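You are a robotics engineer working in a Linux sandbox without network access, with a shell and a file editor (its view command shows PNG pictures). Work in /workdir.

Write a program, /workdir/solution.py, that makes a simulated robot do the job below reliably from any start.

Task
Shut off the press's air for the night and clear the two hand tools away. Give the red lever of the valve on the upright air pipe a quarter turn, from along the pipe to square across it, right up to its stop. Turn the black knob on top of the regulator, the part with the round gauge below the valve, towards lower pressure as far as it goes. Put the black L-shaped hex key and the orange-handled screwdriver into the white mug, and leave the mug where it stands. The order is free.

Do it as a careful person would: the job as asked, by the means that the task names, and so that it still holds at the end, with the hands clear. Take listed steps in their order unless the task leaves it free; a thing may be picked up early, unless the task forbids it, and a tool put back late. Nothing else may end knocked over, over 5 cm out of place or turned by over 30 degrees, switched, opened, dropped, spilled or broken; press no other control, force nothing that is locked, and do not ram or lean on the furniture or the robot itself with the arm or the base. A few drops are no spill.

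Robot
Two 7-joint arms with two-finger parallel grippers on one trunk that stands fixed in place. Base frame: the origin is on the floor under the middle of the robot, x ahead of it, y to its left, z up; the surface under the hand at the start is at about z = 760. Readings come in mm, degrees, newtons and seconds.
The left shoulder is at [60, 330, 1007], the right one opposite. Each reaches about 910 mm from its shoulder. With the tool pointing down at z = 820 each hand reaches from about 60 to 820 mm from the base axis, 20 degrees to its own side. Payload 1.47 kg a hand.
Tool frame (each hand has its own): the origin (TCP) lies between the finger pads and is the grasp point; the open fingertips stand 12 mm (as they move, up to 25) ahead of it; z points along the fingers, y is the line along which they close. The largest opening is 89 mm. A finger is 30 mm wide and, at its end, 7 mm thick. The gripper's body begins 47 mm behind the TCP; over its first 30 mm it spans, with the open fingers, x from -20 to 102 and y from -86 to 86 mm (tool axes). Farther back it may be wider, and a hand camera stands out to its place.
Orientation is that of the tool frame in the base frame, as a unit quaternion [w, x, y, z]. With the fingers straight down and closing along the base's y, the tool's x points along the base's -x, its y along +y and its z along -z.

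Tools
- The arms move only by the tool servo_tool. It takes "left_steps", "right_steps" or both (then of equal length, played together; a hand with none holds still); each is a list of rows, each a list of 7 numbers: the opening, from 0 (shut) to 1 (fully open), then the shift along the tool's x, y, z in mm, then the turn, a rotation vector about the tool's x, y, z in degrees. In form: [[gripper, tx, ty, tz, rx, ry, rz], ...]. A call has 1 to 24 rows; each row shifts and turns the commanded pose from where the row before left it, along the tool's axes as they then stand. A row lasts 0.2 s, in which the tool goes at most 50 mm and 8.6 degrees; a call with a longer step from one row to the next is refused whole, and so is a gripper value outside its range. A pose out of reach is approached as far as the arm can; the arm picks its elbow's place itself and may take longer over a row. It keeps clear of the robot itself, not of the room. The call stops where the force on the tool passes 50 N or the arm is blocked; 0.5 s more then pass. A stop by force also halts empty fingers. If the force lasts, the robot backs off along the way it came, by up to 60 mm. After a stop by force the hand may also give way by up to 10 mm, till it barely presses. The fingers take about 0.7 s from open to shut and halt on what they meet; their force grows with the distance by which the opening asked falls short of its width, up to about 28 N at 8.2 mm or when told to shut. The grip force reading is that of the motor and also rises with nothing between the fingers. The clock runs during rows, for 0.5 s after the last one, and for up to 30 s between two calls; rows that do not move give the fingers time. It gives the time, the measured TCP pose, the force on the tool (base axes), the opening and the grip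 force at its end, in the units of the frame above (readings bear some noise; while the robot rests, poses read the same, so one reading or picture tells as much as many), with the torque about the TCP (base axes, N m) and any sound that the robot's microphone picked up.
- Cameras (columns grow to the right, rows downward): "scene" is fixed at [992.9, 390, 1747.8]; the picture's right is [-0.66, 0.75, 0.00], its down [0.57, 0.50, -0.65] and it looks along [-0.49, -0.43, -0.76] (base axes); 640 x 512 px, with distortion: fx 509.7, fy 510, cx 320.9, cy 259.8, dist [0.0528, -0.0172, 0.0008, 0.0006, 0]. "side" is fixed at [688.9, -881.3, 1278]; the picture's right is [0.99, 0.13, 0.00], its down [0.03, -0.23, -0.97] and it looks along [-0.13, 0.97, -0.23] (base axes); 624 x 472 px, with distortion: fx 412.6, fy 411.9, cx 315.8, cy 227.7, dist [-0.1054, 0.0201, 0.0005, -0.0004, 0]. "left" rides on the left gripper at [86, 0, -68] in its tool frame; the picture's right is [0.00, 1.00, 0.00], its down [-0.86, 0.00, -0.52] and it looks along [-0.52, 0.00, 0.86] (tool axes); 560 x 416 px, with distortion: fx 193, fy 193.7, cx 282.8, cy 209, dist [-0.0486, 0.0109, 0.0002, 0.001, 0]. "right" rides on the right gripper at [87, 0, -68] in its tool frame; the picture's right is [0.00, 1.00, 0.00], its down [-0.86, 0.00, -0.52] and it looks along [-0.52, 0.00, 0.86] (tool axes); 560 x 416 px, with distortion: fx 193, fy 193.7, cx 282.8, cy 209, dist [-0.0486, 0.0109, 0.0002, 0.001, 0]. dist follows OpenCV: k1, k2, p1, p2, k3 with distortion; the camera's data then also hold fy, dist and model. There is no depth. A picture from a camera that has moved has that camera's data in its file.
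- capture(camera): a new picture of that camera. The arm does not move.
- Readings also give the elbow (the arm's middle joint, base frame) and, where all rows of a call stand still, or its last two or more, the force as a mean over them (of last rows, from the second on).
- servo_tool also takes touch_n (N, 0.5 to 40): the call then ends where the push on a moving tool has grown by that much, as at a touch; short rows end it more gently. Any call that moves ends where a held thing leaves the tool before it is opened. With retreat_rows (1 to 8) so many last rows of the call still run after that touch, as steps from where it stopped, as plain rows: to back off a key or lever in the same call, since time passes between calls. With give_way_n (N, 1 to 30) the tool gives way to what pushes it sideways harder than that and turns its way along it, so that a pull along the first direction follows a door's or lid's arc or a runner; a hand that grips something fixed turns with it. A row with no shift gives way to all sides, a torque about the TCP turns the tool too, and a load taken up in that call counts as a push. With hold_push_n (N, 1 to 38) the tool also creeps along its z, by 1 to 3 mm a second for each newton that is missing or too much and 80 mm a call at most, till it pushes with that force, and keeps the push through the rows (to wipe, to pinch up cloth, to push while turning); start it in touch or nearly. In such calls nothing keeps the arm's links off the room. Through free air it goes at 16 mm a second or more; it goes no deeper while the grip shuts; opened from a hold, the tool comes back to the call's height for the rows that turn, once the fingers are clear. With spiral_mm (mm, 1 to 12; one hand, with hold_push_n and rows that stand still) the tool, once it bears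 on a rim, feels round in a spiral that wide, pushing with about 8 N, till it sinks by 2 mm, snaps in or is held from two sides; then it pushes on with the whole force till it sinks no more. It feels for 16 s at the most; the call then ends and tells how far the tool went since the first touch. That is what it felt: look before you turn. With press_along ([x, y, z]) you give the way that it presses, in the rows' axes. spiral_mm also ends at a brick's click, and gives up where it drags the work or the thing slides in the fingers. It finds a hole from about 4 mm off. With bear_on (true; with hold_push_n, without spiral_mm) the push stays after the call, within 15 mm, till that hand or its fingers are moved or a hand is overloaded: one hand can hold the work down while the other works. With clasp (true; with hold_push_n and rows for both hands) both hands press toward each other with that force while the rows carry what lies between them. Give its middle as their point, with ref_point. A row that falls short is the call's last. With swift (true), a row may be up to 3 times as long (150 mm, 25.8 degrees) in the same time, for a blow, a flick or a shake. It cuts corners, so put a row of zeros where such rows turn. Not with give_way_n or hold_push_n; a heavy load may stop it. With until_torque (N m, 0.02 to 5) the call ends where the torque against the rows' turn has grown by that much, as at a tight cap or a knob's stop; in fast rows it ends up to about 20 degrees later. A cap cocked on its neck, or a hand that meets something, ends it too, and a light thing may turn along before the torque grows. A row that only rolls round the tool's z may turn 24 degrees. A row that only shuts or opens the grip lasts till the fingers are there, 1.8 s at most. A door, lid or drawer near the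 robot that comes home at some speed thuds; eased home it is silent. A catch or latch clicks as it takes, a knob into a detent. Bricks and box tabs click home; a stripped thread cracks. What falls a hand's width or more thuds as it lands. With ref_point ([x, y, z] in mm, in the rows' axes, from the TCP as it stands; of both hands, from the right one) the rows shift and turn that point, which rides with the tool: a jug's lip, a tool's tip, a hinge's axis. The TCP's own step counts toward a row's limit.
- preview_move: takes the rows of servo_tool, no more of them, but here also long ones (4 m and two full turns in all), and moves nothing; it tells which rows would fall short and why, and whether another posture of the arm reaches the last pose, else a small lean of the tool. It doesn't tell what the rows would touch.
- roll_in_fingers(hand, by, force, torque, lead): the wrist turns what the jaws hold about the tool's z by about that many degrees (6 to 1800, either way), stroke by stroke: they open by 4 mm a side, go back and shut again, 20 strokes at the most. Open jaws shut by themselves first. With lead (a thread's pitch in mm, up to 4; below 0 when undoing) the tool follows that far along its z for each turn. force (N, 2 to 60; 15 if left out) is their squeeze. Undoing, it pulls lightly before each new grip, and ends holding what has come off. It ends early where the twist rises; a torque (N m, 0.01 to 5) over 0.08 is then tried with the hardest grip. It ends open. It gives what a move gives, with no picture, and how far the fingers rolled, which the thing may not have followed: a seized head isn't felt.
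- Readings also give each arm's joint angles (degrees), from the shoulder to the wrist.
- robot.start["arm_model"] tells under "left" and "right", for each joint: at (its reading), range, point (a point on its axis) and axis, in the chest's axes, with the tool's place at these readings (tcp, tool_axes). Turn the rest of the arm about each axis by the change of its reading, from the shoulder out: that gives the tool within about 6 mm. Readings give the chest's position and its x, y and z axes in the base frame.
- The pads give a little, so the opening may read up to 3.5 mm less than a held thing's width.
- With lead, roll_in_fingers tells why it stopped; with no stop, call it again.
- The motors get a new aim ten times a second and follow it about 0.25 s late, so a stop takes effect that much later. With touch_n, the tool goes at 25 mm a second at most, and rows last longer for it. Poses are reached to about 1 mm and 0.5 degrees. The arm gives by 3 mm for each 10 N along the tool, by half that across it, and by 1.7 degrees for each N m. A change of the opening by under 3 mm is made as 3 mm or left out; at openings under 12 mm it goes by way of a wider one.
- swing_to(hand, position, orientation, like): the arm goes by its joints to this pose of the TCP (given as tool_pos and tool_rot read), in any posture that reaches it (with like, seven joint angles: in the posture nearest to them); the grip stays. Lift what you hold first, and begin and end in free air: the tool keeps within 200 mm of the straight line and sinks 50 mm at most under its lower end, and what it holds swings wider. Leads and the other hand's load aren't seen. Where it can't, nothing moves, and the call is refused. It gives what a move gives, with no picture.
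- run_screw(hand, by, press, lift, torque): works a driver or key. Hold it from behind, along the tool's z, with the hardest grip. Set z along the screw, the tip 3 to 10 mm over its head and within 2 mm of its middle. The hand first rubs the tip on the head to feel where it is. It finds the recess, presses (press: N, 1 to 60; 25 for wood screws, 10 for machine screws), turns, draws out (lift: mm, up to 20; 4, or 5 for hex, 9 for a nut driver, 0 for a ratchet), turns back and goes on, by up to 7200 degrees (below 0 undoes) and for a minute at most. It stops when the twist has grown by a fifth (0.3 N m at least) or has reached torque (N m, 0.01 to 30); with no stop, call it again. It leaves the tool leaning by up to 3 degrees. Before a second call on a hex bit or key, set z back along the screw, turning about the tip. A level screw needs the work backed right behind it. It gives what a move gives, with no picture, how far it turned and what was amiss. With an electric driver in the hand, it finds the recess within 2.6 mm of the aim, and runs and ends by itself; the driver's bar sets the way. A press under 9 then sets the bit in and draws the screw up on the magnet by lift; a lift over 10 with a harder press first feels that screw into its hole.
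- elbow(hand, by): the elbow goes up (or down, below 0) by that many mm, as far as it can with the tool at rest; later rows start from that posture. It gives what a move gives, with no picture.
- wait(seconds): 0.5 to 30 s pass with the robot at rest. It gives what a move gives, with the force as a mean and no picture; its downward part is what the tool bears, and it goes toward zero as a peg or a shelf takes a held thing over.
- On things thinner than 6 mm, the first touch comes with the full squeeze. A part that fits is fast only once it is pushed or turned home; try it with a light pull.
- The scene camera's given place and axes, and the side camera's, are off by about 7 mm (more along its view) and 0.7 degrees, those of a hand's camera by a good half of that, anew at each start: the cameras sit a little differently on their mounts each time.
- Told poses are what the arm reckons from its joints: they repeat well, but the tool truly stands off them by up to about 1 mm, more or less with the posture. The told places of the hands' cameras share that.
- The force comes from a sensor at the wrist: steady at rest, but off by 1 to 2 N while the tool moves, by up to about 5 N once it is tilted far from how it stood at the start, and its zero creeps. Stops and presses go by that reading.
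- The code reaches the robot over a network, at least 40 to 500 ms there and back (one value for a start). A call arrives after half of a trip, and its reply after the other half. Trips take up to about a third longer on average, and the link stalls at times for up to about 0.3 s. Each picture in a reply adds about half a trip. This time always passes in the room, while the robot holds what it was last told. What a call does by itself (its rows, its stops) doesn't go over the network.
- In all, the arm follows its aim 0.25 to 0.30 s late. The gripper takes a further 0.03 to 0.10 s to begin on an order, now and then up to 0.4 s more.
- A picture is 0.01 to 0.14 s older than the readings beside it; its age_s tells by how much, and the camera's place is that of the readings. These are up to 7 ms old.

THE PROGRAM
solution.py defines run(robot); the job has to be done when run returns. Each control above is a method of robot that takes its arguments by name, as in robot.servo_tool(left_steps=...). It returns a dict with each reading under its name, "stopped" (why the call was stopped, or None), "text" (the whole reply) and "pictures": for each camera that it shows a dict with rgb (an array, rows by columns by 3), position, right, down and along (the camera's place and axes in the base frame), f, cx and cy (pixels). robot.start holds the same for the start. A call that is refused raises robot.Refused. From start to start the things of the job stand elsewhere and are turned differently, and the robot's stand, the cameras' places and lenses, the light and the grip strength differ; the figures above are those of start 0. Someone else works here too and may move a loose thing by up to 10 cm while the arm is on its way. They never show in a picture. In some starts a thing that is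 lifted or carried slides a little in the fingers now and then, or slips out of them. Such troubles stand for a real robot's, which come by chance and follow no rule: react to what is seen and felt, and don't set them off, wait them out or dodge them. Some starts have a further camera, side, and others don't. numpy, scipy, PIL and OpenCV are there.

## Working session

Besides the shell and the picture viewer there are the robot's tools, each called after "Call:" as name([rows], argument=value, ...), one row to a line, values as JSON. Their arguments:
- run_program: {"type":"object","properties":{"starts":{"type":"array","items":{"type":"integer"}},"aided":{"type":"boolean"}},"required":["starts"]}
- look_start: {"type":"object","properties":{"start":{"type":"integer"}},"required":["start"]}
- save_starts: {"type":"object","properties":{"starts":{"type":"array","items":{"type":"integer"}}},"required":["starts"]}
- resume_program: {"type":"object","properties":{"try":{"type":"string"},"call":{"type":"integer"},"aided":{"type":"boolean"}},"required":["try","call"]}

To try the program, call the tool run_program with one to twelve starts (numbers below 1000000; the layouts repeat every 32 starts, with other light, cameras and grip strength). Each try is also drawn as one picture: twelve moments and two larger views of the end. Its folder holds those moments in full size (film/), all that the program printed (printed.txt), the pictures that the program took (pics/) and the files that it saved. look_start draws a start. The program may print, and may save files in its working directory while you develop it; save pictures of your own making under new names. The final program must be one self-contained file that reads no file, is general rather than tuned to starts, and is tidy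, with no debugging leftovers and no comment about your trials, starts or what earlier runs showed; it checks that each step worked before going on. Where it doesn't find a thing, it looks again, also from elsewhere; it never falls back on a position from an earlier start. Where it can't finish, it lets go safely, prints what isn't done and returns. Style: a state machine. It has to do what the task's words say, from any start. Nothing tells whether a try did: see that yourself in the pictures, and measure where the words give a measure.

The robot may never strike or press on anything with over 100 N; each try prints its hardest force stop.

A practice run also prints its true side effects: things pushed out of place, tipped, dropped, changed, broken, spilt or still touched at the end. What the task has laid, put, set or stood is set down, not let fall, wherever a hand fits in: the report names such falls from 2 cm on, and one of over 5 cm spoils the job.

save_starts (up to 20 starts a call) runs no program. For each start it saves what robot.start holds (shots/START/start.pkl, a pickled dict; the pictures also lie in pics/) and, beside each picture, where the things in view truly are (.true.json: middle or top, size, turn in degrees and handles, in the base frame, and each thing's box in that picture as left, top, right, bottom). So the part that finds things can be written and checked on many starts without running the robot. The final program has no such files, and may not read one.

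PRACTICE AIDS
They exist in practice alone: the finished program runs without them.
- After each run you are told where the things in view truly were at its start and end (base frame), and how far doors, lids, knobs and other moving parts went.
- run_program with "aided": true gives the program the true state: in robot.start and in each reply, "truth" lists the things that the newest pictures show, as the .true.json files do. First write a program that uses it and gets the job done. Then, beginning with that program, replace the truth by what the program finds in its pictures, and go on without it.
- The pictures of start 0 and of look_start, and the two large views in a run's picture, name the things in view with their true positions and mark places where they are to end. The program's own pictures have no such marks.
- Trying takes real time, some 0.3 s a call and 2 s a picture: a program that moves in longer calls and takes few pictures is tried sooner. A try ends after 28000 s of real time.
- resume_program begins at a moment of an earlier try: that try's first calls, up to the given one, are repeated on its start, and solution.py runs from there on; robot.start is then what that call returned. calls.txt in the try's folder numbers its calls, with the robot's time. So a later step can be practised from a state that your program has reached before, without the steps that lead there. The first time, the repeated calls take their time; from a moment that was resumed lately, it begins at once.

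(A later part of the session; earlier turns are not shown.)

```bash
cd /workdir; cat src/f_body.py src/g_sight.py
```

```text
# ---------------------------------------------------------------- moving

def other(hand):
    return HANDS[hand == "left"]


class Body:
    """The robot's moves and readings."""

    def __init__(self, robot, planner):
        self.robot, self.planner, self.reading = robot, planner, robot.start
        self.aim = {hand: self.pose(hand) for hand in HANDS}
        self.asked = {hand: self.width(hand) for hand in HANDS}

    def pose(self, hand):
        w, x, y, z = self.reading[f"{hand}_tool_rot"]
        return np.array(self.reading[f"{hand}_tool_pos"], float), Rotation.from_quat([x, y, z, w]).as_matrix()

    def joints(self, hand):
        return np.array(self.reading[f"{hand}_joint angles"], float)

    def width(self, hand):
        return self.reading[f"{hand}_width"]

    def force(self, hand):
        return np.array(self.reading[f"{hand}_ft_force"], float)

    def servo(self, hand, steps, **stops):
        """Play rows of shifts and turns; gives the reason why they were stopped, or None."""
        opening = float(np.clip(self.asked[hand] / WIDEST, 0, 1))
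        rows = [[opening, *map(float, step)] for step in steps]
        try:
            self.reading = self.robot.servo_tool(**{f"{hand}_steps": rows}, **stops)
        except self.robot.Refused as refusal:
            raise Setback(f"a move was refused ({refusal})") from refusal
        if self.reading["stopped"]:
            self.aim[hand] = self.pose(hand)
        return self.reading["stopped"]

    def follow(self, hand, poses, pace=36.0, **stops):
        """Go straight from pose to pose, by pace mm a row at most; gives the reason of a stop, or None."""
        steps, (point, R) = [], self.aim[hand]
        for goal in poses:
            shift, spin = goal[0] - point, rotvec(R.T @ goal[1])
            count = int(np.ceil(max(1, np.linalg.norm(shift) / pace, np.degrees(np.linalg.norm(spin)) * 5 / pace)))
            for _ in range(count):
                step = [*(shift @ R / count), *np.degrees(spin / count)]
                point, R = point + shift / count, R @ Rotation.from_rotvec(spin / count).as_matrix()
                steps.append((step, (point, R)))
        for first in range(0, len(steps), 24):
            part = steps[first:first + 24]
            self.aim[hand] = part[-1][1]
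            stopped = self.servo(hand, [step for step, _ in part], **stops)
            if stopped:
                return stopped
        return None

    def go(self, hand, *poses, pace=36.0):
        """A move through free air, which has to arrive; what it misses by is made good once."""
        for way, tolerance in ((poses, 2.5), (poses[-1:], 7.0)):
            stopped = self.follow(hand, way, pace)
            if stopped:
                raise Setback(f"the {hand} hand was stopped on its way ({stopped})")
            point, R = self.pose(hand)
            if max(np.linalg.norm(point - way[-1][0]), 120 * np.linalg.norm(rotvec(R.T @ way[-1][1]))) < tolerance:
                return
            self.aim[hand] = point, R
        raise Setback(f"the {hand} hand fell short")

    def grip(self, hand, width):
        """Set the fingers' opening; gives the opening that they come to."""
        if abs(width - self.asked[hand]) > 0.5 or abs(width - self.width(hand)) > 3:
            self.asked[hand] = width
            self.servo(hand, [np.zeros(6)])
        return self.width(hand)

    def swing(self, hand, goal):
        """Go by the joints to a posture, in short hops along a path that keeps clear of the room."""
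        arm = self.planner.arms[hand]
        for _ in range(4):
            if arm.apart(self.joints(hand), goal) < 2:
                return
            path = self.planner.swing_path(hand, self.joints(hand), goal, self.width(hand), self.joints(other(hand)))
            if path is None:
                break
            if all(self.hop(hand, q) for q in self.hops(arm, self.joints(hand), path)):
                return
        raise Setback(f"the {hand} arm found no way to swing")

    def hops(self, arm, first, path):
        for last in path:
            heights = arm.forward(chain(first, last, 9))[0][:, 2]
            if np.abs(last - first).max() > 50 or heights.min() < heights[[0, -1]].min() - 20:
                yield from self.hops(arm, first, [(first + last) / 2, last])
            else:
                yield last
            first = last

    def hop(self, hand, q):
        """One swing; tells whether the arm came to that posture."""
        point, R = self.planner.arms[hand].pose(q)
        x, y, z, w = Rotation.from_matrix(R).as_quat().tolist()
        try:
            self.reading = self.robot.swing_to(hand=hand, position=point.tolist(), orientation=[w, x, y, z],
                                               like=q.tolist())
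        except self.robot.Refused:
            return False
        self.aim[hand] = self.pose(hand) if self.reading["stopped"] else (point, R)
        if self.reading["stopped"]:
            raise Setback(f"the {hand} arm was stopped in a swing ({self.reading['stopped']})")
        return self.planner.arms[hand].apart(self.joints(hand), q) < 60

    def park(self, hand):
        arm = self.planner.arms[hand]
        if arm.apart(self.joints(hand), arm.parked) > 60:
            self.swing(hand, arm.parked)

    def best_route(self, work):
        """The cheapest route of either hand, with the other one parked; work may depend on the hand."""
        routes = [self.planner.plan(hand, work(hand) if callable(work) else work, self.joints(hand),
                                    self.planner.arms[other(hand)].parked) for hand in HANDS]
        return min(filter(None, routes), key=lambda route: route.cost, default=None)

    def begin(self, route, width):
        """Bring the route's hand to its first pose, and the other one out of the way."""
        self.park(other(route.hand))
        self.swing(route.hand, route.joints[0])
        self.grip(route.hand, width)

    def route_from_here(self, hand, work):
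        return self.planner.plan(hand, work, self.joints(hand), self.joints(other(hand)), from_here=True)


# ---------------------------------------------------------------- outlines

# Weights for the logarithms of red, green and blue: how the inside of an edge differs from its outside.
DARK, PALE, GREY, BLACK = (-1.2, 0, 0), (0, 0, 1.2), (-1.5, 0, 1.5), (-1.7, 0, 1.1)
RED, BRASS, ORANGE = (1.5, -1.5, 0), (0.8, 0.8, -1.6), (1.5, 0, -1.5)


def edge(first, last, count, colour, out, radius=0.0, facing=(0, 0, 0)):
    """Bits of the outline of a line with that radius: place, tangent, outward side, seen from, colour, radius."""
    first, last = np.array(first, float), np.array(last, float)
    return np.array([[*(first + (last - first) * (k + 0.5) / count), *unit(last - first), *out, *facing, *colour, radius]
                     for k in range(count)])


def bar(first, last, count, colour, radius):
    """Both sides of a round bar."""
    return [edge(a, b, count, colour, (0, 0, 0), radius) for a, b in ((first, last), (last, first))]


def ring(centre, radius, count, colour, side=1, facing=0, frame=np.eye(3)):
    """A circle about the frame's z; with facing, only its near (1) or far (-1) part counts."""
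    bits = []
    for yaw in np.arange(count) * 360 / count:
        out, along = frame @ heading(yaw), frame @ heading(yaw + 90)
        place = centre + radius * out
        bits.append(edge(place - along, place + along, 1, colour, side * out, facing=facing * out))
    return np.vstack(bits)


def mirrored(bits):
    return np.vstack([bits, bits * ((1, -1, 1) * 4 + (1, 1, 1, 1))])


class Outline:
    """The edges of a thing in its own frame, in parts that all have to show."""

    def __init__(self, *parts, seesaw=0.0):
        bits = np.vstack(parts).astype(np.float32)
        self.place, self.tangent, self.out, self.facing, self.colour = (bits[:, k:k + 3] for k in range(0, 15, 3))
        self.radius = bits[:, 15]
        self.parts = np.repeat(np.eye(len(parts), dtype=np.float32), [len(part) for part in parts], axis=0)
        self.seesaw = seesaw      # when it slopes, it rests this far from its origin

    def poses(self, states):
        """The poses for rows of x, y, z, yaw, pitch and roll."""
        points = states[:, :3] + self.seesaw * np.abs(np.sin(np.radians(states[:, 4:5]))) * Z
        return points, Rotation.from_euler("ZYX", states[:, 3:], degrees=True).as_matrix()

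    def pose(self, state):
        points, turns = self.poses(state[None])
        return points[0], turns[0]


HAND_OUTLINE = Outline(
    mirrored(edge((11, 44.4, 9.2), (-11, 44.4, 9.2), 7, DARK, Z)),
    mirrored(edge((-14, 44.4, 6), (-14, 44.4, -24), 7, DARK, -X)),
    mirrored(edge((14.5, 47, 10.1), (14.5, 50, 10.1), 3, DARK, Z)),
    mirrored(edge((14.5, 53.5, -6), (14.5, 53.7, -24), 7, DARK, Y)),
    mirrored(edge((11.4, 64.4, -40), (11.4, 71.4, -47), 7, DARK, Y)),
    edge((26.7, -25, -49.1), (26.7, 25, -49.1), 10, PALE, Z))
KEY_OUTLINE = Outline(
    *bar((-46, 0, 0), (-2, 0, 0), 5, BLACK, 2.9), *bar((-2, 0, 0), (40, 0, 0), 5, BLACK, 2.9),
    *bar((45, 7, 0), (45, 32, 0), 4, BLACK, 2.9), np.vstack(bar((-44, 0, 0), (44, 0, 0), 4, GREY, 2.9)),
    np.vstack([edge((-46, -1, 0), (-46, 1, 0), 2, BLACK, -X, 2), edge((44, 31.5, 0), (46, 31.5, 0), 2, BLACK, Y, 2)]),
    seesaw=KEY_BEND)
DRIVER_OUTLINE = Outline(
    *map(np.vstack, zip(bar((29, 0, 0), (43, 0, 0), 2, DARK, 15), bar((43, 0, 0), (83, 0, 0), 5, DARK, 16.2))),
    edge((26.5, -7, 12.2), (26.5, 7, 12.2), 4, GREY, -X), edge((86, -9, 15), (86, 9, 15), 4, GREY, X),
    *bar((-8, 0, 0), (-98, 0, 0), 9, GREY, 3))
MUG_OUTLINE = Outline(
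    ring(MUG_RIM * Z, MUG_OUTER + 0.5, 40, PALE, facing=-1),
    ring(MUG_RIM * Z, MUG_INNER - 0.5, 20, np.multiply(PALE, 2), side=-1))
HANDLE_OUTLINE = Outline(*bar((48, 0, 838), (72, 0, 832), 6, PALE, 7))
LEVER_OUTLINE = Outline(
    *(edge((0, 5.5 * side, SLEEVE[0] + 3), (0, 5.5 * side, SLEEVE[1] - 3), 9, RED, side * Y, 3.5) for side in (1, -1)),
    np.vstack([edge((0, -6, SLEEVE[0] + 3), (0, 6, SLEEVE[0] + 3), 3, RED, -Z, 3),
               edge((0, -6, SLEEVE[1] - 3), (0, 6, SLEEVE[1] - 3), 3, RED, Z, 3)]))
NEEDLE_OUTLINE = Outline(*bar((-1, 0, 3), (-1, 0, 18), 8, (0.8, -2, 0), 0.8))
BENCH_EDGE = edge((-620, BENCH_SIDE, BENCH), (-60, BENCH_SIDE, BENCH), 16, ORANGE, Y)


def fitting_outline(lever, *more):
    """The lever at that angle, the valve's body, the dial and the knob."""
    R, sleeve = turn(-X, lever), LEVER_OUTLINE
    return Outline(
        np.column_stack([sleeve.place @ R.T + PIVOT, sleeve.tangent @ R.T, sleeve.out @ R.T, sleeve.facing,
                         sleeve.colour, sleeve.radius]),
        np.vstack(bar((0, 0, 1094), (0, 0, 1118), 4, BRASS, 15)),
        ring(DIAL, DIAL_RADIUS, 20, PALE, frame=axes(X, Z)),
        np.vstack([*bar(KNOB + 4 * Z, KNOB + 26 * Z, 4, DARK, KNOB_RADIUS),
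                   ring(KNOB, KNOB_RADIUS, 12, DARK, facing=1)]), *more)


# ---------------------------------------------------------------- matching outlines to pictures

# What an open hand hides from its own camera, in the tool's frame; this is the left half.
OWN_HAND = np.array([(20, 0, -45), (20, 33, -45), (-17, 48, -32), (-17, 42, -25), (-17, 42, 14), (17, 42, 14),
                     (17, 54, 14), (17, 60, -22), (17, 76, -32), (17, 100, -62), (30, 110, -95), (50, 0, -95)], float)


class View:
    """A picture and its camera; a hand's camera comes with the tool's pose."""

    def __init__(self, picture, hand=None, tool=None):
        self.hand, self.tool, self.picture = hand, tool, picture
        self.told = np.array(picture["position"], float)
        self.eye = self.told
        self.R = np.array([picture["right"], picture["down"], picture["along"]], float).T
        rgb = cv2.GaussianBlur(np.asarray(picture["rgb"], np.float32), (0, 0), 0.6)
        self.image = np.dstack([np.log(rgb + 10), np.ones(rgb.shape[:2], np.float32)])

    def mount(self, offset):
        """Take the camera as standing this far from its told place in the tool's frame, and blank out the hand."""
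        self.eye = self.told + self.tool[1] @ offset
        corners = np.vstack([OWN_HAND, OWN_HAND[::-1] * (1, -1, 1)])
        border = np.vstack([chain(a, b, 6) for a, b in zip(corners, corners[1:])])
        pixels = self.pixels((out_of(self.tool, border) - self.eye) @ self.R)
        clear = np.ones(self.image.shape[:2], np.float32)
        cv2.fillPoly(clear, [np.round(pixels).astype(np.int32)], 0)
        self.image[..., 3] = clear

    def pixels(self, seen):
        """Pixels of points in the camera's frame."""
        k1, k2, p1, p2, k3 = self.picture.get("dist", (0,) * 5)
        depth = np.maximum(seen[..., 2], 1e-3)
        x, y = np.clip(seen[..., 0] / depth, -3, 3), np.clip(seen[..., 1] / depth, -3, 3)
        square = x * x + y * y
        scale = 1 + square * (k1 + square * (k2 + square * k3))
        u = x * scale + 2 * p1 * x * y + p2 * (square + 2 * x * x)
        v = y * scale + p1 * (square + 2 * y * y) + 2 * p2 * x * y
        focal = self.picture["f"]
        u, v = focal * u + self.picture["cx"], self.picture.get("fy", focal) * v + self.picture["cy"]
        return np.stack([u, v], -1) - 0.5

    def colours(self, seen):
        """The logarithms of the colours at a table of points in the camera's frame, and whether each shows."""
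        found = cv2.remap(self.image, self.pixels(seen).astype(np.float32), None, cv2.INTER_LINEAR)
        return found[..., :3], (found[..., 3] > 0.99) & (seen[..., 2] > 20)

    def colours_at(self, points):
        return self.colours((points - self.eye) @ self.R)

    def contrast(self, outline, states, slack, gain):
        """For each state and bit of the outline: how well the edge shows, and whether it is in sight."""
        points, turns = outline.poses(states)
        to_camera = (turns.transpose(0, 2, 1) @ self.R).astype(np.float32)
        ray = outline.place - ((self.eye - points)[:, None] @ turns).astype(np.float32)
        normal = np.cross(outline.tangent, ray)
        normal /= np.sqrt((normal ** 2).sum(-1, keepdims=True)) + 1e-6
        normal *= np.where((normal * outline.out).sum(-1, keepdims=True) < 0, np.float32(-1), np.float32(1))
        seen, normal = ray @ to_camera, normal @ to_camera
        step = np.float32(slack / self.picture["f"]) * np.abs(seen[..., 2])
        inward = np.where(outline.radius > 0, np.maximum(outline.radius - step, 0), -step)
        inside, shown_in = self.colours(seen + inward[..., None] * normal)
        outside, shown_out = self.colours(seen + (outline.radius + step)[..., None] * normal)
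        shown = shown_in & shown_out & ((ray * outline.facing).sum(-1) <= 0)
        return np.tanh(gain * ((inside - outside) * outline.colour).sum(-1)) * shown, shown


def match(views, outline, states, slack=1.5, strict=0.0):
    """How well an outline shows in each state, up to 1; a strict match minds the worst part more than the contrast."""
    scores = []
    for first in range(0, len(states), 4000):
        some = states[first:first + 4000]
        contrast, shown = map(sum, zip(*(view.contrast(outline, some, slack, 0.7 + 3 * strict) for view in views)))
        counts = np.maximum(shown.astype(np.float32) @ outline.parts, 0.5 * outline.parts.sum(0))
        parts = contrast @ outline.parts / counts
        scores.append((1 - strict) * parts.mean(1) + strict * parts.min(1))
    return np.concatenate(scores)


def refine(views, outline, state, spread, rounds=8):
    """The best state near this one, by ever closer random trials; also how well it matches."""
    rng = np.random.default_rng(0)
    for shrink in 0.65 ** np.arange(rounds):
        trials = np.vstack([state, state + rng.normal(size=(250, 6)) * spread * shrink])
        scores = match(views, outline, trials, 1 + 2 * shrink)
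        state = trials[np.argsort(-scores)[:1 if shrink > 0.5 else 6]].mean(0)
    return state, match(views, outline, state[None], 2.5, 0.5)[0]


def search(view, outline, states, spread, keep=6):
    """The best of many rough states once they are refined, and how well it matches."""
    found = []
    scores = match([view], outline, states, 3.5, 0.25) if len(states) else []
    while len(found) < keep and np.max(scores, initial=0) > 0.1:
        best = states[np.argmax(scores)]
        found.append(refine([view], outline, best, spread))
        apart = np.abs(states - best)
        scores = np.where((apart[:, :2].max(1) < 14) & (np.abs(wrap(apart[:, 3:])).max(1) < 25), 0, scores)
    return max(found, key=lambda pair: pair[1], default=(None, 0.0))


def camera_offset(views):
    """How far a hand's camera stands from its told place, going by the outline of the open fingers."""
    blank = [View(dict(view.picture, position=into(view.tool, view.told), right=view.R[:, 0] @ view.tool[1],
                       down=view.R[:, 1] @ view.tool[1], along=view.R[:, 2] @ view.tool[1])) for view in views]
    shifts = np.array([(*shift, 0, 0, 0) for shift in itertools.product(np.arange(-13.5, 14, 1.5), repeat=3)])
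    best = shifts[match(blank, HAND_OUTLINE, shifts, 4).argmax()]
    state, score = refine(blank, HAND_OUTLINE, best, (2, 2, 2, 0, 0, 0))
    return -state[:3], score
```

```bash
cd /workdir; cat src/h_find.py; cat aided/g_eyes.py aided/h_job.py
```

```text
# ---------------------------------------------------------------- finding things

NEARBY = 150.0           # how far from its last place a thing is looked for first


def states_at(points, *turns, back=0.0):
    """States for every point with every yaw, pitch and roll; the points lie that far along the thing's x."""
    angles = np.tile(list(itertools.product(*turns)), (len(points), 1))
    points = np.repeat(points, np.prod([len(values) for values in turns]), axis=0)
    yaws = np.radians(angles[:, 0])
    return np.hstack([points - back * np.column_stack([np.cos(yaws), np.sin(yaws), 0 * yaws]), angles])


def bench_grid(view, fitting, step, near):
    """A table of points on the bench top, and which of them are free and in plain view, near a point if given."""
    x, y = np.mgrid[-680:120:step, -620:190:step]
    points = out_of(fitting, np.stack([x, y, np.full(x.shape, BENCH)], -1))
    rays = unit(view.eye - points)
    free = (x > BENCH_FRONT + 5) & (y < BENCH_SIDE - 5) & ((x < -85) | (y > -300)) & (rays[..., 2] > 0.5)
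    for name, distance in fixed_equipment(fitting):
        if name == "rods":
            free &= distance(points + 20 * rays) > 0
    if near is not None:
        free &= np.linalg.norm((points - near)[..., :2], axis=-1) < NEARBY
    return points, free


def dark_spots(view, fitting, near, height, width, count):
    """The points at that height over the bench where a dark bar of that width is likeliest to lie."""
    step = min(width / 3, 5)
    points, free = bench_grid(view, fitting, step, near)
    points = points + height * Z
    colours, shown = view.colours_at(points)
    tone = ndimage.gaussian_filter(colours @ (2, 0, -1), 0.2 * width / step)
    depth = (ndimage.grey_closing(tone, int(1.3 * width / step) * 2 + 1) - tone) * (free & shown)
    depth *= (depth >= ndimage.maximum_filter(depth, (3, 1))) | (depth >= ndimage.maximum_filter(depth, (1, 3)))
    order = np.argsort(-depth, axis=None)[:count]
    return points.reshape(-1, 3)[order[depth.ravel()[order] > 0.2]]


def find_key(view, fitting, near=None):
    spots = dark_spots(view, fitting, near, KEY.height, 6, 1200)
    states = states_at(spots, range(0, 360, 8), (0,) if near is None else (0, 11), (0, 180), back=20)
    return search(view, KEY_OUTLINE, states, (3, 3, 0, 4, 0, 0))


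def key_slope(view, key, driver):
    """The key's slope; it is propped if it crosses the screwdriver's bright shaft and hides it there."""
    along_key, along_driver = crossing(key, driver)
    if not (-36 < along_key < 10 and -100 < along_driver < -4 and abs(key[1][:, 0] @ driver[1][:, 0]) < 0.9):
        return 0.0
    x, y = np.mgrid[-9:9.1:0.5, -10:10.1:0.5]
    patch = out_of(key, along_key * X) + x[..., None] * key[1][:, 0] + y[..., None] * driver[1][:, 0]
    blue = np.exp(view.colours_at(patch)[0][..., 2])
    on_key, beside = (blue[:, lanes].mean(1) for lanes in (np.abs(y[0]) <= 1.5, np.abs(y[0]) >= 6))
    row = beside.argmax()
    hidden = on_key[row] - on_key.min() < 0.77 * (beside[row] - on_key.min())
    return propped_slope(driver, along_key, along_driver) if hidden and beside[row] > 1.4 * np.median(beside) else 0.0


def find_driver(view, fitting, near=None):
    spots = dark_spots(view, fitting, near, DRIVER.height, 30, 1200)
    states = states_at(spots, range(0, 360, 4), [DRIVER.droop], [0], back=56)
    return search(view, DRIVER_OUTLINE, states, (4, 4, 0, 3, 0, 0))


def find_mug(view, fitting, near=None):
    points, free = bench_grid(view, fitting, 4, near)
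    colours, shown = view.colours_at(points + (MUG_RIM - BENCH) * Z)
    pale = shown & (colours[..., 2] > colours[..., 0] - 0.25) & (colours[..., 2] > np.percentile(view.image[..., 2], 55))
    free &= ndimage.uniform_filter(pale.astype(float), 21) > 0.2
    return search(view, MUG_OUTLINE, states_at(points[free] - BENCH * Z, [0], [0], [0]), (3, 3, 0, 0, 0, 0))


def find_fitting(view):
    """Try every distance and yaw towards each red patch of the picture."""
    yaws, pitches = np.radians(np.mgrid[-90:110:0.25, -35:50:0.25])
    rays = np.stack([np.cos(yaws), np.sin(yaws), -np.tan(pitches)], -1)
    colours, shown = view.colours_at(view.eye + 500 * rays)
    redness = (colours[..., 0] - colours[..., 1:].max(-1) - np.abs(colours[..., 1] - colours[..., 2])) * shown
    patches, count = ndimage.label(redness > 0.45)
    places = []
    for patch in range(1, count + 1):
        ray = rays[patches == patch]
        along = np.arange(120, 1100, 8.0)[:, None] * ray.mean(0) + view.eye
        if len(ray) > 12:
            places += list(along[np.abs(along[:, 2] - PIVOT[2] - np.mean(SLEEVE)) < 30] * (1, 1, 0))
    states = states_at(np.reshape(places, (-1, 3)), range(-70, 91, 5), [0], [0], back=PIVOT[0])
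    return search(view, fitting_outline(0), states, (5, 5, 0, 4, 0, 0))


def find_pointer(view, outline, fitting, pivot):
    """The angle of the lever or the needle from straight up towards the fitting's y, and how well it matches."""
    points = out_of(fitting, pivot + np.array(list(itertools.product([0], (-2, 0, 2), (-2, 0, 2)))))
    states = states_at(points, [bearing(fitting[1][:, 0])], [0], range(-180, 180, 3))
    state, score = search(view, outline, states, (1, 1, 1, 0, 0, 3), keep=2)
    return (None, 0.0) if state is None else (-state[5], score)


def find_handle(view, mug):
    states = states_at(mug[None], range(0, 360, 3), [0], [0])
    return states[match([view], HANDLE_OUTLINE, states, 3, 0.25).argmax(), 3]


def mug_contents(view, mug):
    """From above: whether the screwdriver's orange shows in the mug, and the points where thin dark parts may be."""
    x, y = np.mgrid[-42:42.1:1, -42:42.1:1]
    points = mug + np.stack([x, y, np.full(x.shape, MUG_RIM)], -1)
    colours, shown = view.colours_at(points)
    inside = shown & (np.hypot(x, y) < MUG_INNER - 3)
    orange = colours[..., 0] - colours[..., 2]
    green = ndimage.gaussian_filter(colours[..., 1], 0.8)
    thin = inside & (ndimage.grey_closing(green, 9) - green > 0.25)
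    return (inside & (orange > 0.6)).sum(), points[thin]
# ---------------------------------------------------------------- aided eyes (development only)
import pickle

class Eyes:
    def __init__(self, robot, body, world):
        self.robot, self.body, self.world = robot, body, world
        self.T = {t['name']: t for t in robot.start['truth']}
        self.n = 0

    def shot(self, camera, tag):
        r = self.robot.capture(camera=camera)
        for t in r['truth']:
            self.T[t['name']] = t
        self.n += 1
        rd = {k: v for k, v in self.body.reading.items() if k not in ('pictures', 'text', 'truth')}
        pickle.dump((r['pictures'][camera], rd, dict(self.T), [t['name'] for t in r['truth']]), open(f'{self.n:02d}_{tag}.pkl', 'wb'))
        return r

    def fitting(self):
        v = self.T['red air valve']; ax = -unit(v['axis']); p = np.array(v['pivot']) + 29 * ax
        return standing(p[0], p[1], bearing(ax))

    def mug(self):
        m = self.T['mug']
        return standing(*(np.array(m['centre']) - 18.5 * heading(m['yaw']))[:2], m['yaw'])

    def tool(self, tool):
        if tool is KEY:
            k = self.T['hex key']; off = np.array(k['centre']) - k['handles'][0]; side = heading(k['yaw'] + 90)
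            fl = off @ side < 0; c = np.array(k['centre']) - 15.3 * side * (-1 if fl else 1)
            sl = np.degrees(np.arcsin(np.clip((k['foot_top_z'][1] - k['foot_top_z'][0] - 5) / 95, 0, 1)))
            if sl < 6: return lying(KEY, c[0], c[1], k['yaw'], fl)
            c = c - 45 * (1 - np.cos(np.radians(sl))) * heading(k['yaw'])
            return tilted(lying(KEY, c[0], c[1], k['yaw'], fl), sl)
        d = self.T['cross screwdriver']
        return lying(DRIVER, d['centre'][0], d['centre'][1], d['yaw'] + 180)

    def truth(self, tool):
        return self.T['hex key' if tool is KEY else 'cross screwdriver']

class Job:
    def __init__(self, robot):
        self.world = World()
        self.planner = Planner(robot.start, self.world)
        self.body = Body(robot, self.planner)
        self.eyes = Eyes(robot, self.body, self.world); self.seen = {}

    def log(self, hand, *a):
        r = self.body.reading
        for t in r.get('truth', []):
            if t['name'] in ('hex key', 'cross screwdriver', 'mug') and np.abs(np.array(t['centre']) - self.seen.get(t['name'], np.zeros(3))).max() > 2:
                self.seen[t['name']] = np.array(t['centre']); print('      moved', t['name'], t['centre'], t['yaw'], t['tilt'])
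        print(f"t={r['time_s']:.0f}", *a, '|', hand, r[hand + '_tool_pos'], 'F', r[hand + '_ft_force'], 'T', r[hand + '_torque'], 'w', r[hand + '_width'], r[hand + '_finger_force'], (r['stopped'] or '')[:70], r.get('sound', ''))

    def look(self, target, distances, downs, yaws, tag):
        route = self.body.best_route(look_work(target, distances, downs, yaws))
        if route is None:
            print('no look', tag); return
        self.body.begin(route, WIDEST)
        self.eyes.shot(route.hand, tag)
        return route.hand

    def survey(self):
        w = self.world
        w.fitting = self.eyes.fitting(); w.mug = self.eyes.mug()
        for tool in (KEY, DRIVER): w.on_bench[tool.name] = self.eyes.tool(tool)
        yaw = bearing(w.fitting[1][:, 0])
        for x, y in ((-430, -130), (-240, -230), (-240, 0)):
            self.look(out_of(w.fitting, (x, y, BENCH)), (370, 330), (90, 80), yaw + np.arange(-30, 31, 15), 'survey')

    def valve(self):
        w, b = self.world, self.body
        yaw = bearing(w.fitting[1][:, 0])
        self.look(out_of(w.fitting, (-20, -45, 1020)), (300, 260), (22, 30), yaw + np.arange(-20, 21, 10), 'fitting')
        route = b.best_route(lever_work(w.fitting, 0)); hand = route.hand
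        b.begin(route, WIDEST); self.eyes.shot(hand, 'lever0'); b.grip(hand, 0)
        route = b.route_from_here(hand, lever_work(w.fitting, 0))
        poses, push = route.option.poses, route.option.detail
        b.go(hand, poses[0], backed(poses[1], 25))
        b.follow(hand, [poses[1]], touch_n=5); self.log(hand, 'beside', push.radius)
        def angle():
            return min(np.arange(0, 105, 0.5), key=lambda a: np.linalg.norm(push.pose(a)[0][0] - b.pose(hand)[0]))
        a, lag = 0.0, np.zeros(3)
        for k in range(30):
            goal = a + (12 if 8 < a < 76 else 5.5)
            lever = lever_pose(w.fitting, goal)
            st = b.follow(hand, [shifted(push.pose(goal)[0], lever[1] @ lag)], 25)
            before, a = a, angle()
            lag = (b.aim[hand][0] - b.pose(hand)[0]) @ lever[1]
            self.log(hand, 'arc', goal, a, lag.round(1))
            if st or a > 100 or (a > 80 and a - before < 1.5): break
        eased = shifted(b.pose(hand), -7 * lever[1][:, 1])
        b.go(hand, eased); b.go(hand, backed(eased, 90)); w.lever = 90
        b.grip(hand, WIDEST); self.eyes.shot(hand, 'lever1'); print('LEVER', self.eyes.T['red air valve']['now'])

    def knob(self):
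        w, b = self.world, self.body
        route = b.best_route(knob_work(w.fitting)); hand = route.hand
        b.begin(route, WIDEST); self.eyes.shot(hand, 'knob0'); b.grip(hand, KNOB_OPENING)
        route = b.route_from_here(hand, knob_work(w.fitting))
        poses, (stroke, ahead) = route.option.poses, route.option.detail
        b.go(hand, poses[0], backed(poses[1], 45))
        b.follow(hand, [poses[1]], touch_n=5); self.log(hand, 'round knob', stroke, ahead)
        stops = total = 0
        while stops < 2 and total < 420:
            b.grip(hand, 0); self.log(hand, 'gripped')
            R0 = b.pose(hand)[1]; n = int(np.ceil(stroke / 3))
            b.aim[hand] = poses[3]
            st = b.servo(hand, [[0, 0, 0, *(Z @ poses[1][1] * stroke / n)]] * n, ref_point=[0, 0, ahead], until_torque=0.3)
            went = np.degrees(rotvec(b.pose(hand)[1] @ R0.T)[2]); total += went
            self.log(hand, 'stroke', round(went))
            stops = stops + 1 if st else 0
            if st:
                b.servo(hand, [[0, 0, 0, *(Z @ poses[1][1] * 3)]] * 2, ref_point=[0, 0, ahead]); b.aim[hand] = b.pose(hand); self.log(hand, 'nudge')
            b.grip(hand, KNOB_OPENING)
            b.go(hand, *(poses[2:0:-1] if went > stroke / 2 else poses[1:2]))
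        b.go(hand, poses[0]); b.grip(hand, WIDEST); self.eyes.shot(hand, 'knob1'); print('KNOB', self.eyes.T['pressure knob']['now'])

    def sync(self):
        w = self.world
        for t in self.body.reading.get('truth', []): self.eyes.T[t['name']] = t
        w.mug = self.eyes.mug()
        for tool in (KEY, DRIVER):
            if tool.name not in w.in_mug: w.on_bench[tool.name] = self.eyes.tool(tool)

    def approach(self, route, tag):
        self.body.begin(route, WIDEST); self.eyes.shot(route.hand, tag); self.sync()
        return route.hand

    def slide(self, hand, part, poses, tag):
        b = self.body
        self.take(hand, part, poses)
        up = (b.pose(hand)[0][2] - poses[1][0][2]) * Z
        st = b.width(hand) < 2 or b.follow(hand, [shifted(p, up) for p in poses[2:-1]], 14); self.log(hand, tag)
        b.grip(hand, KEY.release if part is KEY else part.opening); self.log(hand, 'released')
        b.go(hand, backed(b.pose(hand), 70) if st else poses[-1]); b.grip(hand, WIDEST)
        self.eyes.shot(hand, tag + '1'); self.sync()

    def fetch(self, tool):
        w, b = self.world, self.body
        for lift in (1, 45):
            work = lambda hand: fetch_work(tool, w, self.planner.arms[hand].shoulder, lift)
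            route = b.best_route(work)
            if route: break
        else: return False
        hand = self.approach(route, 'fetch0' + tool.name[:3])
        route = b.route_from_here(hand, work(hand))
        if route is None: raise Setback('no fetch from here')
        self.slide(hand, tool if tool is KEY else SHAFT, route.option.poses, 'fetch' + tool.name[:3])
        return True

    def prop(self):
        w, b = self.world, self.body
        pose = w.on_bench[KEY.name]
        for lift in (1, 24):
            ls = list(leanings(w.on_bench[DRIVER.name], pose[1][2, 2] < 0))
            rs = [(i, b.best_route(prop_work(w, l, lift))) for i, l in enumerate(ls)]
            for i, r in sorted([x for x in rs if x[1]], key=lambda x: x[1].cost):
                w.on_bench[KEY.name] = ls[i]
                ok = b.best_route(pick_work(RAISED_KEY, ls[i], w)); w.on_bench[KEY.name] = pose
                if ok:
                    hand = self.approach(r, 'prop0'); pose = w.on_bench[KEY.name]
                    l = list(leanings(w.on_bench[DRIVER.name], pose[1][2, 2] < 0))[i]
                    route = b.route_from_here(hand, prop_work(w, l, lift))
                    if route is None: raise Setback('no prop from here')
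                    self.slide(hand, KEY, route.option.poses, 'prop')
                    got = w.on_bench[KEY.name]
                    print('PROP', lift, (got[0] - l[0]).round(1), slope(got).round(1), slope(l).round(1), wrap(bearing(got[1][:, 0]) - bearing(l[1][:, 0])).round(1))
                    return True
        return False

    def take(self, hand, tool, poses):
        b = self.body
        b.grip(hand, tool.opening)
        b.go(hand, poses[0], backed(poses[1], 12 if tool is KEY else 28))
        if not tool.tip_clearance:
            b.follow(hand, [poses[1], shifted(poses[1], -4 * Z)], 3, touch_n=4)
            b.follow(hand, [shifted(b.aim[hand], -4.5 * Z)], 4); self.log(hand, 'pressed', (b.pose(hand)[0] - poses[1][0]).round(1))
        else:
            b.follow(hand, [poses[1]], touch_n=4); self.log(hand, 'down', (b.pose(hand)[0] - poses[1][0]).round(1))
        b.grip(hand, 0); self.log(hand, 'shut')

    def inhand(self, hand, tool, held, tag):
        self.eyes.shot(hand, tag + tool.name[:3])
        t = self.eyes.truth(tool); P = self.body.pose(hand)
        print('   inhand', tag, into(P, t['centre']).round(1), 'want', out_of(held, (0, 15.3, 0) if tool is KEY else (0, 0, 0)).round(1), 'handle', into(P, t['handles'][0]).round(1), t.get('tilt'))

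    def pinchable(self):
        pose = self.world.on_bench[KEY.name]
        gs = [pinch(KEY, out_of(pose, 21 * X), pose[1][:, 0], 0, camera_behind=b) for b in (True, False)]
        return self.body.best_route(Work([Option([backed(g, 70), g]) for g in gs], taking_legs(KEY)[:2], 1))

    def put(self, tool):
        w, b = self.world, self.body
        self.sync(); part = tool
        if tool is KEY:
            if slope(w.on_bench[KEY.name]) < 6:
                if not self.pinchable(): self.fetch(KEY) or self.fetch(DRIVER)
                else: self.prop() or self.fetch(DRIVER) or self.fetch(KEY)
                return False
            part = RAISED_KEY
        route = b.best_route(pick_work(part, w.on_bench[tool.name], w))
        if route is None:
            self.fetch(tool); return False
        hand = self.approach(route, 'pick' + tool.name[:3])
        route = b.route_from_here(hand, pick_work(part, w.on_bench[tool.name], w))
        if route is None: raise Setback('no pick from here')
        poses, held = route.option.poses, route.option.detail
        self.take(hand, part, poses)
        st = b.follow(hand, [poses[2]], 20); self.log(hand, 'lifted'); self.inhand(hand, tool, held, 'lifted')
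        if st or b.width(hand) < 1: b.grip(hand, WIDEST); raise Setback('lost')
        st = b.follow(hand, [poses[3]], 25); self.log(hand, 'over'); self.inhand(hand, tool, held, 'over')
        if st or b.width(hand) < 1: b.grip(hand, WIDEST); raise Setback('lost')
        w.mug = self.eyes.mug(); del w.on_bench[tool.name]
        route = b.route_from_here(hand, place_work(part, held, w))
        poses = route.option.poses
        b.go(hand, poses[0])
        b.follow(hand, [poses[1]], touch_n=3); self.log(hand, 'inside', (b.pose(hand)[0] - poses[1][0]).round(1)); self.inhand(hand, tool, held, 'inside')
        b.grip(hand, tool.release); self.log(hand, 'released')
        b.go(hand, poses[2], pace=20); h = heading(bearing(poses[1][1][:, 2])); w.in_mug[tool.name] = (4 * h, 33 * h + 88 * Z)
        self.look(w.mug[0] + MUG_RIM * Z, (260, 300), (90, 80), np.arange(-90, 91, 15), 'mug' + tool.name[:3])
        t = self.eyes.truth(tool); print('PUT', t['centre'], t['tilt'], t['foot_top_z'], 'off', (np.array(t['centre']) - w.mug[0])[:2].round(), 'h', h.round(2), 'mug moved', (self.eyes.mug()[0] - w.mug[0]).round(1))
        return True


def run(robot):
    job = Job(robot)
    job.survey()
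    for tool in (KEY, DRIVER):
        for k in range(12):
            try:
                if job.put(tool): break
            except Setback as s:
                print('SETBACK', s); job.eyes.shot('scene', 'setback')
    for hand in HANDS: job.body.park(hand)
    print(' ' * 3000)
```

```bash
cd /workdir; for f in dev/lay.py dev/data.py dev/cal.py dev/ev.py dev/show.py dev/ev0.py dev/p1.py dev/p2.py dev/mont.py dev/t.py; do echo "## $f"; cat $f; done; ls runs | tail -30; ls runs/020* | head -40
```

```text
## dev/lay.py
import sys,glob,json,pickle,time
src=''.join(open(f).read() for f in sorted(glob.glob('/workdir/src/*.py')))
exec(compile(src,'solution','exec'),globals())
def layout(i):
    s=pickle.load(open(f'/workdir/shots/{i}/start.pkl','rb')); T={}
    for f in glob.glob(f'/workdir/shots/{i}/pics/*.true.json'):
        for t in json.load(open(f))['things']: T[t['name']]=t
    return s,true_world(T)
def true_world(T):
    w=World()
    v=T['red air valve']; ax=-unit(v['axis']); p=np.array(v['pivot'])+29*ax
    w.fitting=standing(p[0],p[1],bearing(ax))
    m=T['mug']; w.mug=standing(*(np.array(m['centre'])-18.5*heading(m['yaw']))[:2],m['yaw'])
    k=T['hex key']; c=np.array(k['centre'])-15.3*heading(k['yaw']+90); w.on_bench[KEY.name]=lying(KEY,c[0],c[1],k['yaw'])
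    d=T['cross screwdriver']; w.on_bench[DRIVER.name]=lying(DRIVER,d['centre'][0],d['centre'][1],d['yaw']+180)
    return w
## dev/data.py
from lay import *
import re,os
def shots(pattern='0[12]*',tags='.'):
    """(file, view, truth, names seen) of hand pictures with open fingers"""
    for f in sorted(glob.glob(f'/workdir/runs/{pattern}/*.pkl')):
        if not re.search(tags,f.split('/')[-1]): continue
        x=pickle.load(open(f,'rb'))
        if len(x)!=4 or x[0]['rgb'].shape!=(416,560,3): continue
        c,rd,T,seen=x
        h=min(HANDS,key=lambda h:np.linalg.norm(np.array(rd[h+'_tool_pos'])-c['position']))
        if rd[h+'_width']<87: continue
        w,x,y,z=rd[h+'_tool_rot']
        yield f[14:-4],View(c,h,(np.array(rd[h+'_tool_pos']),Rotation.from_quat([x,y,z,w]).as_matrix())),T,seen
def key_of(f,v): return int(f.split('start')[1].split('/')[0]),v.hand
def offsets(): return pickle.load(open('/workdir/dev/offsets.pkl','rb'))
def draw(v,outline,state,im=None,s=2,col=(0,255,0)):
    if im is None: im=cv2.resize(np.ascontiguousarray(v.picture['rgb']),None,fx=s,fy=s,interpolation=cv2.INTER_CUBIC)
    p=outline.pose(np.asarray(state,float)); ray=outline.place-into(p,v.eye); n=unit(np.cross(outline.tangent,ray)); n*=np.where((n*outline.out).sum(1,keepdims=True)<0,-1,1)
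    ok=(ray*outline.facing).sum(1)<=0
    for u in v.pixels((out_of(p,outline.place+n*outline.radius[:,None])-v.eye)@v.R)[ok]:
        cv2.circle(im,tuple(np.round((u+0.5)*s-0.5).astype(int)),1,col,-1)
    return im
np.set_printoptions(precision=2,suppress=True,linewidth=200)
def true_state(T,what):
    if what=='key':
        k=T['hex key']; off=np.array(k['centre'])-k['handles'][0]; side=heading(k['yaw']+90)
        fl=off@side<0; c=np.array(k['centre'])-15.3*side*(-1 if fl else 1)
        sl=np.degrees(np.arcsin(np.clip((k['foot_top_z'][1]-k['foot_top_z'][0]-5)/95,0,1)))
        if sl<3: sl=0
        c=c-(45*(1-np.cos(np.radians(sl))))*heading(k['yaw'])*0
        return np.array([c[0],c[1],BENCH+2.5,k['yaw'],sl,180*fl])
    if what=='driver':
        d=T['cross screwdriver']; return np.array([d['centre'][0],d['centre'][1],BENCH+DRIVER.height,d['yaw']+180,DRIVER.droop,0])
    w=true_world(T)
    if what=='mug': return np.array([*w.mug[0],bearing(w.mug[1][:,0]),0,0])
    return np.array([*w.fitting[0],bearing(w.fitting[1][:,0]),0,0])
def crop(v,items,centre,half=50,s=5,gamma=0.7):
    im=cv2.resize((255*(v.picture['rgb']/255.)**gamma).astype(np.uint8),None,fx=s,fy=s,interpolation=cv2.INTER_CUBIC)
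    for o,st in items: draw(v,o,st,im,s)
    u=v.pixels((np.array(centre)-v.eye)@v.R)
    return cv2.getRectSubPix(im,(2*half*s,2*half*s),tuple(map(float,np.round(u*s))))
def sheet(name,ims,cols):
    ims=list(ims)
    while len(ims)%cols: ims.append(ims[0]*0)
    cv2.imwrite(f'/workdir/v/{name}.png',np.vstack([np.hstack(ims[i:i+cols]) for i in range(0,len(ims),cols)])[...,::-1])
def mounted(pattern='0[12]*',tags='.'):
    O=offsets()
    for f,v,T,seen in shots(pattern,tags):
        v.mount(O[key_of(f,v)]); yield f,v,T,seen
## dev/cal.py
from data import *
import collections
G=collections.defaultdict(list)
for f,v,T,seen in shots():
    G[key_of(f,v)].append(v)
out={}
for k,vs in sorted(G.items()):
    out[k]=camera_offset(vs[::max(1,len(vs)//5)][:5])[0]
O=np.array(list(out.values())); print(O.mean(0),O.std(0))
pickle.dump(out,open('/workdir/dev/offsets.pkl','wb'))
## dev/ev.py
from data import *
what,pattern,tags=sys.argv[1:4]
F={'key':find_key,'driver':find_driver,'mug':find_mug}
OUT={'key':KEY_OUTLINE,'driver':DRIVER_OUTLINE,'mug':MUG_OUTLINE,'fit':fitting_outline(0)}
rows=[];t=time.time()
for f,v,T,seen in mounted(pattern,tags):
    w=true_world(T); ts=true_state(T,what)
    st,sc=find_fitting(v) if what=='fit' else F[what](v,w.fitting,None if re.search('survey|mug',f) else ts[:3]+(20,-15,0))
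    vis=v.contrast(OUT[what],ts[None],2,1)[1].mean()*(2 if what=='mug' else 1)
    name={'key':'hex key','driver':'cross screwdriver','mug':'mug','fit':'red air valve'}[what]
    gone=what in('key','driver') and T[name]['tilt']>40 and T[name]['foot_top_z'][1]>820
    e=np.full(6,999.) if st is None else np.r_[(st-ts)[:3],wrap((st-ts)[3:])]
    if what=='mug': e[3]=0
    rows.append((f,sc,vis,gone,e,st,ts,name in seen,np.linalg.norm(v.eye-OUT[what].pose(ts)[0]-(0,0,850 if what=='mug' else 1050 if what=='fit' else 0))))
pickle.dump(rows,open(f'/tmp/ev_{what}.pkl','wb'))
print(len(rows),'pictures',(time.time()-t)/len(rows),'s each')
ok=lambda r:np.abs(r[4][:2]).max()<12 and abs(r[4][3])<12 and abs(r[4][5])<12 and not r[3]
good=[r for r in rows if ok(r)]; bad=[r for r in rows if not ok(r)]
print('good',len(good),'score pct',np.percentile([r[1] for r in good],[0,2,10,50,90]))
E=np.array([r[4] for r in good]); print('err mean',E.mean(0),'std',E.std(0),'max',np.abs(E).max(0))
print('lowest good'); [print(' ',r[0],round(r[1],2),'vis',round(r[2],2),r[4],round(r[8])) for r in sorted(good,key=lambda r:r[1])[:6]]
print('worst good'); [print(' ',r[0],round(r[1],2),'vis',round(r[2],2),r[4],round(r[8])) for r in sorted(good,key=lambda r:-np.abs(r[4][:4]).max())[:6]]
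print('highest bad'); [print(' ',r[0],round(r[1],2),'vis',round(r[2],2),r[3],r[7],r[4],round(r[8])) for r in sorted(bad,key=lambda r:-r[1])[:10]]
print('visible but missed'); [print(' ',r[0],round(r[1],2),'vis',round(r[2],2),r[7],r[4],round(r[8])) for r in [r for r in bad if r[2]>0.9 and not r[3]][:15]]
## dev/show.py
from data import *
what=sys.argv[1]; names=sys.argv[2:]
OUT={'key':KEY_OUTLINE,'driver':DRIVER_OUTLINE,'mug':MUG_OUTLINE,'fit':fitting_outline(0)}
rows={r[0]:r for r in pickle.load(open(f'/tmp/ev_{what}.pkl','rb'))}
ims=[]
for n in names:
    d,t=n.split('/')
    for f,v,T,seen in mounted(d,t):
        r=rows[f]; im=(255*(v.picture['rgb']/255.)**0.7).astype(np.uint8)
        if r[5] is not None: draw(v,OUT[what],r[5],im,1,(0,255,0))
        cv2.putText(im,f'{f} {r[1]:.2f}',(3,12),0,0.45,(255,255,0)); ims.append(im)
sheet('h',ims,3)
## dev/ev0.py
from data import *
for i in range(32):
    s,w=layout(i); line=f'{i:2d}'; ts=np.r_[w.fitting[0],bearing(w.fitting[1][:,0]),0,0]
    for cam in ('left','right','scene'):
        v=View(s['pictures'][cam]); st,sc=find_fitting(v)
        line+=f' | {cam} {sc:.2f} '+('-' if st is None else str((st-ts)[[0,1,3]].round(0)))
    st,sc=find_mug(v,w.fitting)
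    line+=f' | mug {sc:.2f} '+('-' if st is None else str((st[:2]-w.mug[0][:2]).round(0)))
    if 'side' in s['pictures']: line+=' side'
    print(line,flush=True)
## dev/p1.py
from lay import *
ids=[int(a) for a in sys.argv[2:]] or range(32)
jit=int(sys.argv[1])
def best(P,work):
    rs=[P.plan(h,work(h) if callable(work) else work,P.arms[h].parked,P.arms[h].parked) for h in HANDS]
    return min(filter(None,rs),key=lambda r:r.cost,default=None)
def fetch(P,w,tool):
    for lift in (1,45):
        r=best(P,lambda h: fetch_work(tool,w,P.arms[h].shoulder,lift))
        if r:
            g=r.option.poses; pose=w.on_bench[tool.name]; w.on_bench[tool.name]=shifted(pose,g[5][0]-g[1][0])
            return f' fetch{lift} {tool.name[:3]} {r.hand[0]} {pose[0][:2].round()}->{w.on_bench[tool.name][0][:2].round()}'
    return ''
def prop(P,w):
    pose=w.on_bench[KEY.name]
    for lift in (1,24):
        rs=[best(P,prop_work(w,l,lift)) for l in leanings(w.on_bench[DRIVER.name],pose[1][2,2]<0)]
        for r in sorted(filter(None,rs),key=lambda r:r.cost):
            w.on_bench[KEY.name]=r.option.detail
            r2=best(P,pick_work(RAISED_KEY,r.option.detail,w))
            if r2: w.kin=r2.option.poses[4][1][:,2]
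            if r2: return f' prop{lift} {r.hand[0]} n{sum(map(bool,rs))} {r.cost:.1f} pick {r2.hand[0]} {r2.cost:.1f}'
            w.on_bench[KEY.name]=pose
    return ''
def pinchable(P,w):
    pose=w.on_bench[KEY.name]
    gs=[pinch(KEY,out_of(pose,21*X),pose[1][:,0],0,camera_behind=b) for b in (True,False)]
    return best(P,Work([Option([backed(g,70),g]) for g in gs],taking_legs(KEY)[:2],1))
for i in ids:
    s,w=layout(i); P=Planner(s,w); line=f"{i:2d}"; w.kin=X; w.lever=90; t=time.time()
    for k in range(5):
        if not pinchable(P,w):
            f=fetch(P,w,KEY) or fetch(P,w,DRIVER)
        else:
            f=prop(P,w)
            if f: line+=f; break
            f=fetch(P,w,DRIVER if k%3<2 else KEY) or fetch(P,w,KEY)
        line+=f or ' STUCK'
        if not f: break
    else: line+=' FAILED'
    w.on_bench.pop(KEY.name); h=heading(bearing(w.kin)); w.in_mug[KEY.name]=(4*h,33*h+88*Z)
    for k in range(3):
        r=best(P,pick_work(DRIVER,w.on_bench[DRIVER.name],w))
        if r: line+=f' | scr {r.hand[0]} {r.cost:.1f}'; break
        line+=fetch(P,w,DRIVER) or ' STUCK'
    print(line,f'{time.time()-t:.0f}s',flush=True)
## dev/p2.py
from lay import *
for i in range(32):
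    s,w=layout(i); P=Planner(s,w); line=f'{i:2d}'
    for f in (lambda: lever_work(w.fitting,0), lambda: knob_work(w.fitting)):
        t=time.time(); wk=f()
        rs=[P.plan(h,wk,P.arms[h].parked,P.arms[h].parked) for h in HANDS]
        line+=' | '+' '.join('  - ' if r is None else f'{r.cost:4.1f} '+str(getattr(r.option.detail,'radius',r.option.detail)) for r in rs)+f' {time.time()-t:.0f}s'
        w.lever=90
    print(line,flush=True)
## dev/mont.py
import sys,pickle,glob,cv2,numpy as np
out=sys.argv[1]; cols=int(sys.argv[2]); ims=[]
for pat in sys.argv[3:]:
    for f in sorted(glob.glob('/workdir/runs/'+pat+'.pkl')):
        im=pickle.load(open(f,'rb'))[0]['rgb']; im=cv2.resize(np.ascontiguousarray(im),(560,416)); cv2.putText(im,f[14:-4],(3,12),0,0.45,(255,255,0)); ims.append(im)
while len(ims)%cols: ims.append(ims[0]*0)
cv2.imwrite(f'/workdir/v/{out}.png',np.vstack([np.hstack(ims[i:i+cols]) for i in range(0,len(ims),cols)])[...,::-1])
## dev/t.py
from data import *
import collections
G=collections.defaultdict(dict)
for f,v,T,seen in mounted('013*','survey|fitting|lever|knob'): G[f.split('/')[0]][f.split('/')[1]]=(v,T)
for r,D in G.items():
    by=lambda t:[v for k,(v,T) in D.items() if t in k]
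    T=list(D.values())[0][1]; ts=true_state(T,'fit'); line=r
    st,sc=find_fitting(by('fitting')[0]); line+=f' find {sc:.2f} {(st-ts)[[0,1,3]].round(1)}'
    vs=by('fitting')
    for v in by('survey')[:2]+by('lever0'):
        vs.append(v); st,sc=refine(vs,fitting_outline(0,BENCH_EDGE),st,(3,3,0,3,0,0)); line+=f' | {sc:.2f} {(st-ts)[[0,1,3]].round(1)}'
    fit=standing(st[0],st[1],st[3])
    for t,o,p in (('fitting',NEEDLE_OUTLINE,DIAL),('knob0',NEEDLE_OUTLINE,DIAL),('lever0',LEVER_OUTLINE,PIVOT),('lever1',LEVER_OUTLINE,PIVOT)):
        a,s=find_pointer(by(t)[0],o,fit,p); line+=f' {t} {a if a is None else round(a,1)} ({s:.2f})'
    print(line)
for f,v,T,seen in mounted('0[12][3890]*','mug|survey'):
    w=true_world(T)
    if np.linalg.norm((v.eye-w.mug[0])[:2])>(90 if 'survey' in f else 200): continue
    st,sc=find_mug(v,w.fitting,w.mug[0]); o,th=mug_contents(v,st[:3])
    print(f,round(sc,2),'handle err',round(wrap(find_handle(v,st[:3])-T['mug']['yaw'])),'orange',o,'thin',len(th),'off',np.linalg.norm((v.eye-w.mug[0])[:2]).round())
017_start18
017_start26
017_start27
017_start6
018_start12
018_start16
018_start18
018_start2
018_start20
018_start21
018_start25
018_start28
018_start3
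018_start30
019_start10
019_start18
019_start2
019_start21
019_start24
019_start25
019_start26
019_start27
020_start10
020_start18
020_start2
020_start21
020_start25
020_start26
020_start27
020_start28
runs/020_start10:
01_survey.pkl
02_survey.pkl
03_survey.pkl
04_prop0.pkl
05_prop1.pkl
06_pickhex.pkl
07_liftedhex.pkl
08_overhex.pkl
09_insidehex.pkl
10_mughex.pkl
11_pickscr.pkl
12_liftedscr.pkl
13_overscr.pkl
14_insidescr.pkl
15_mugscr.pkl
calls.txt
film
film.png
pics
printed.txt
solution.py

runs/020_start18:
01_survey.pkl
02_survey.pkl
03_survey.pkl
04_fetch0hex.pkl
05_fetchhex1.pkl
06_prop0.pkl
07_prop1.pkl
08_pickhex.pkl
09_liftedhex.pkl
10_overhex.pkl
11_insidehex.pkl
12_mughex.pkl
13_pickscr.pkl
14_liftedscr.pkl
15_setback.pkl
16_pickscr.pkl
```

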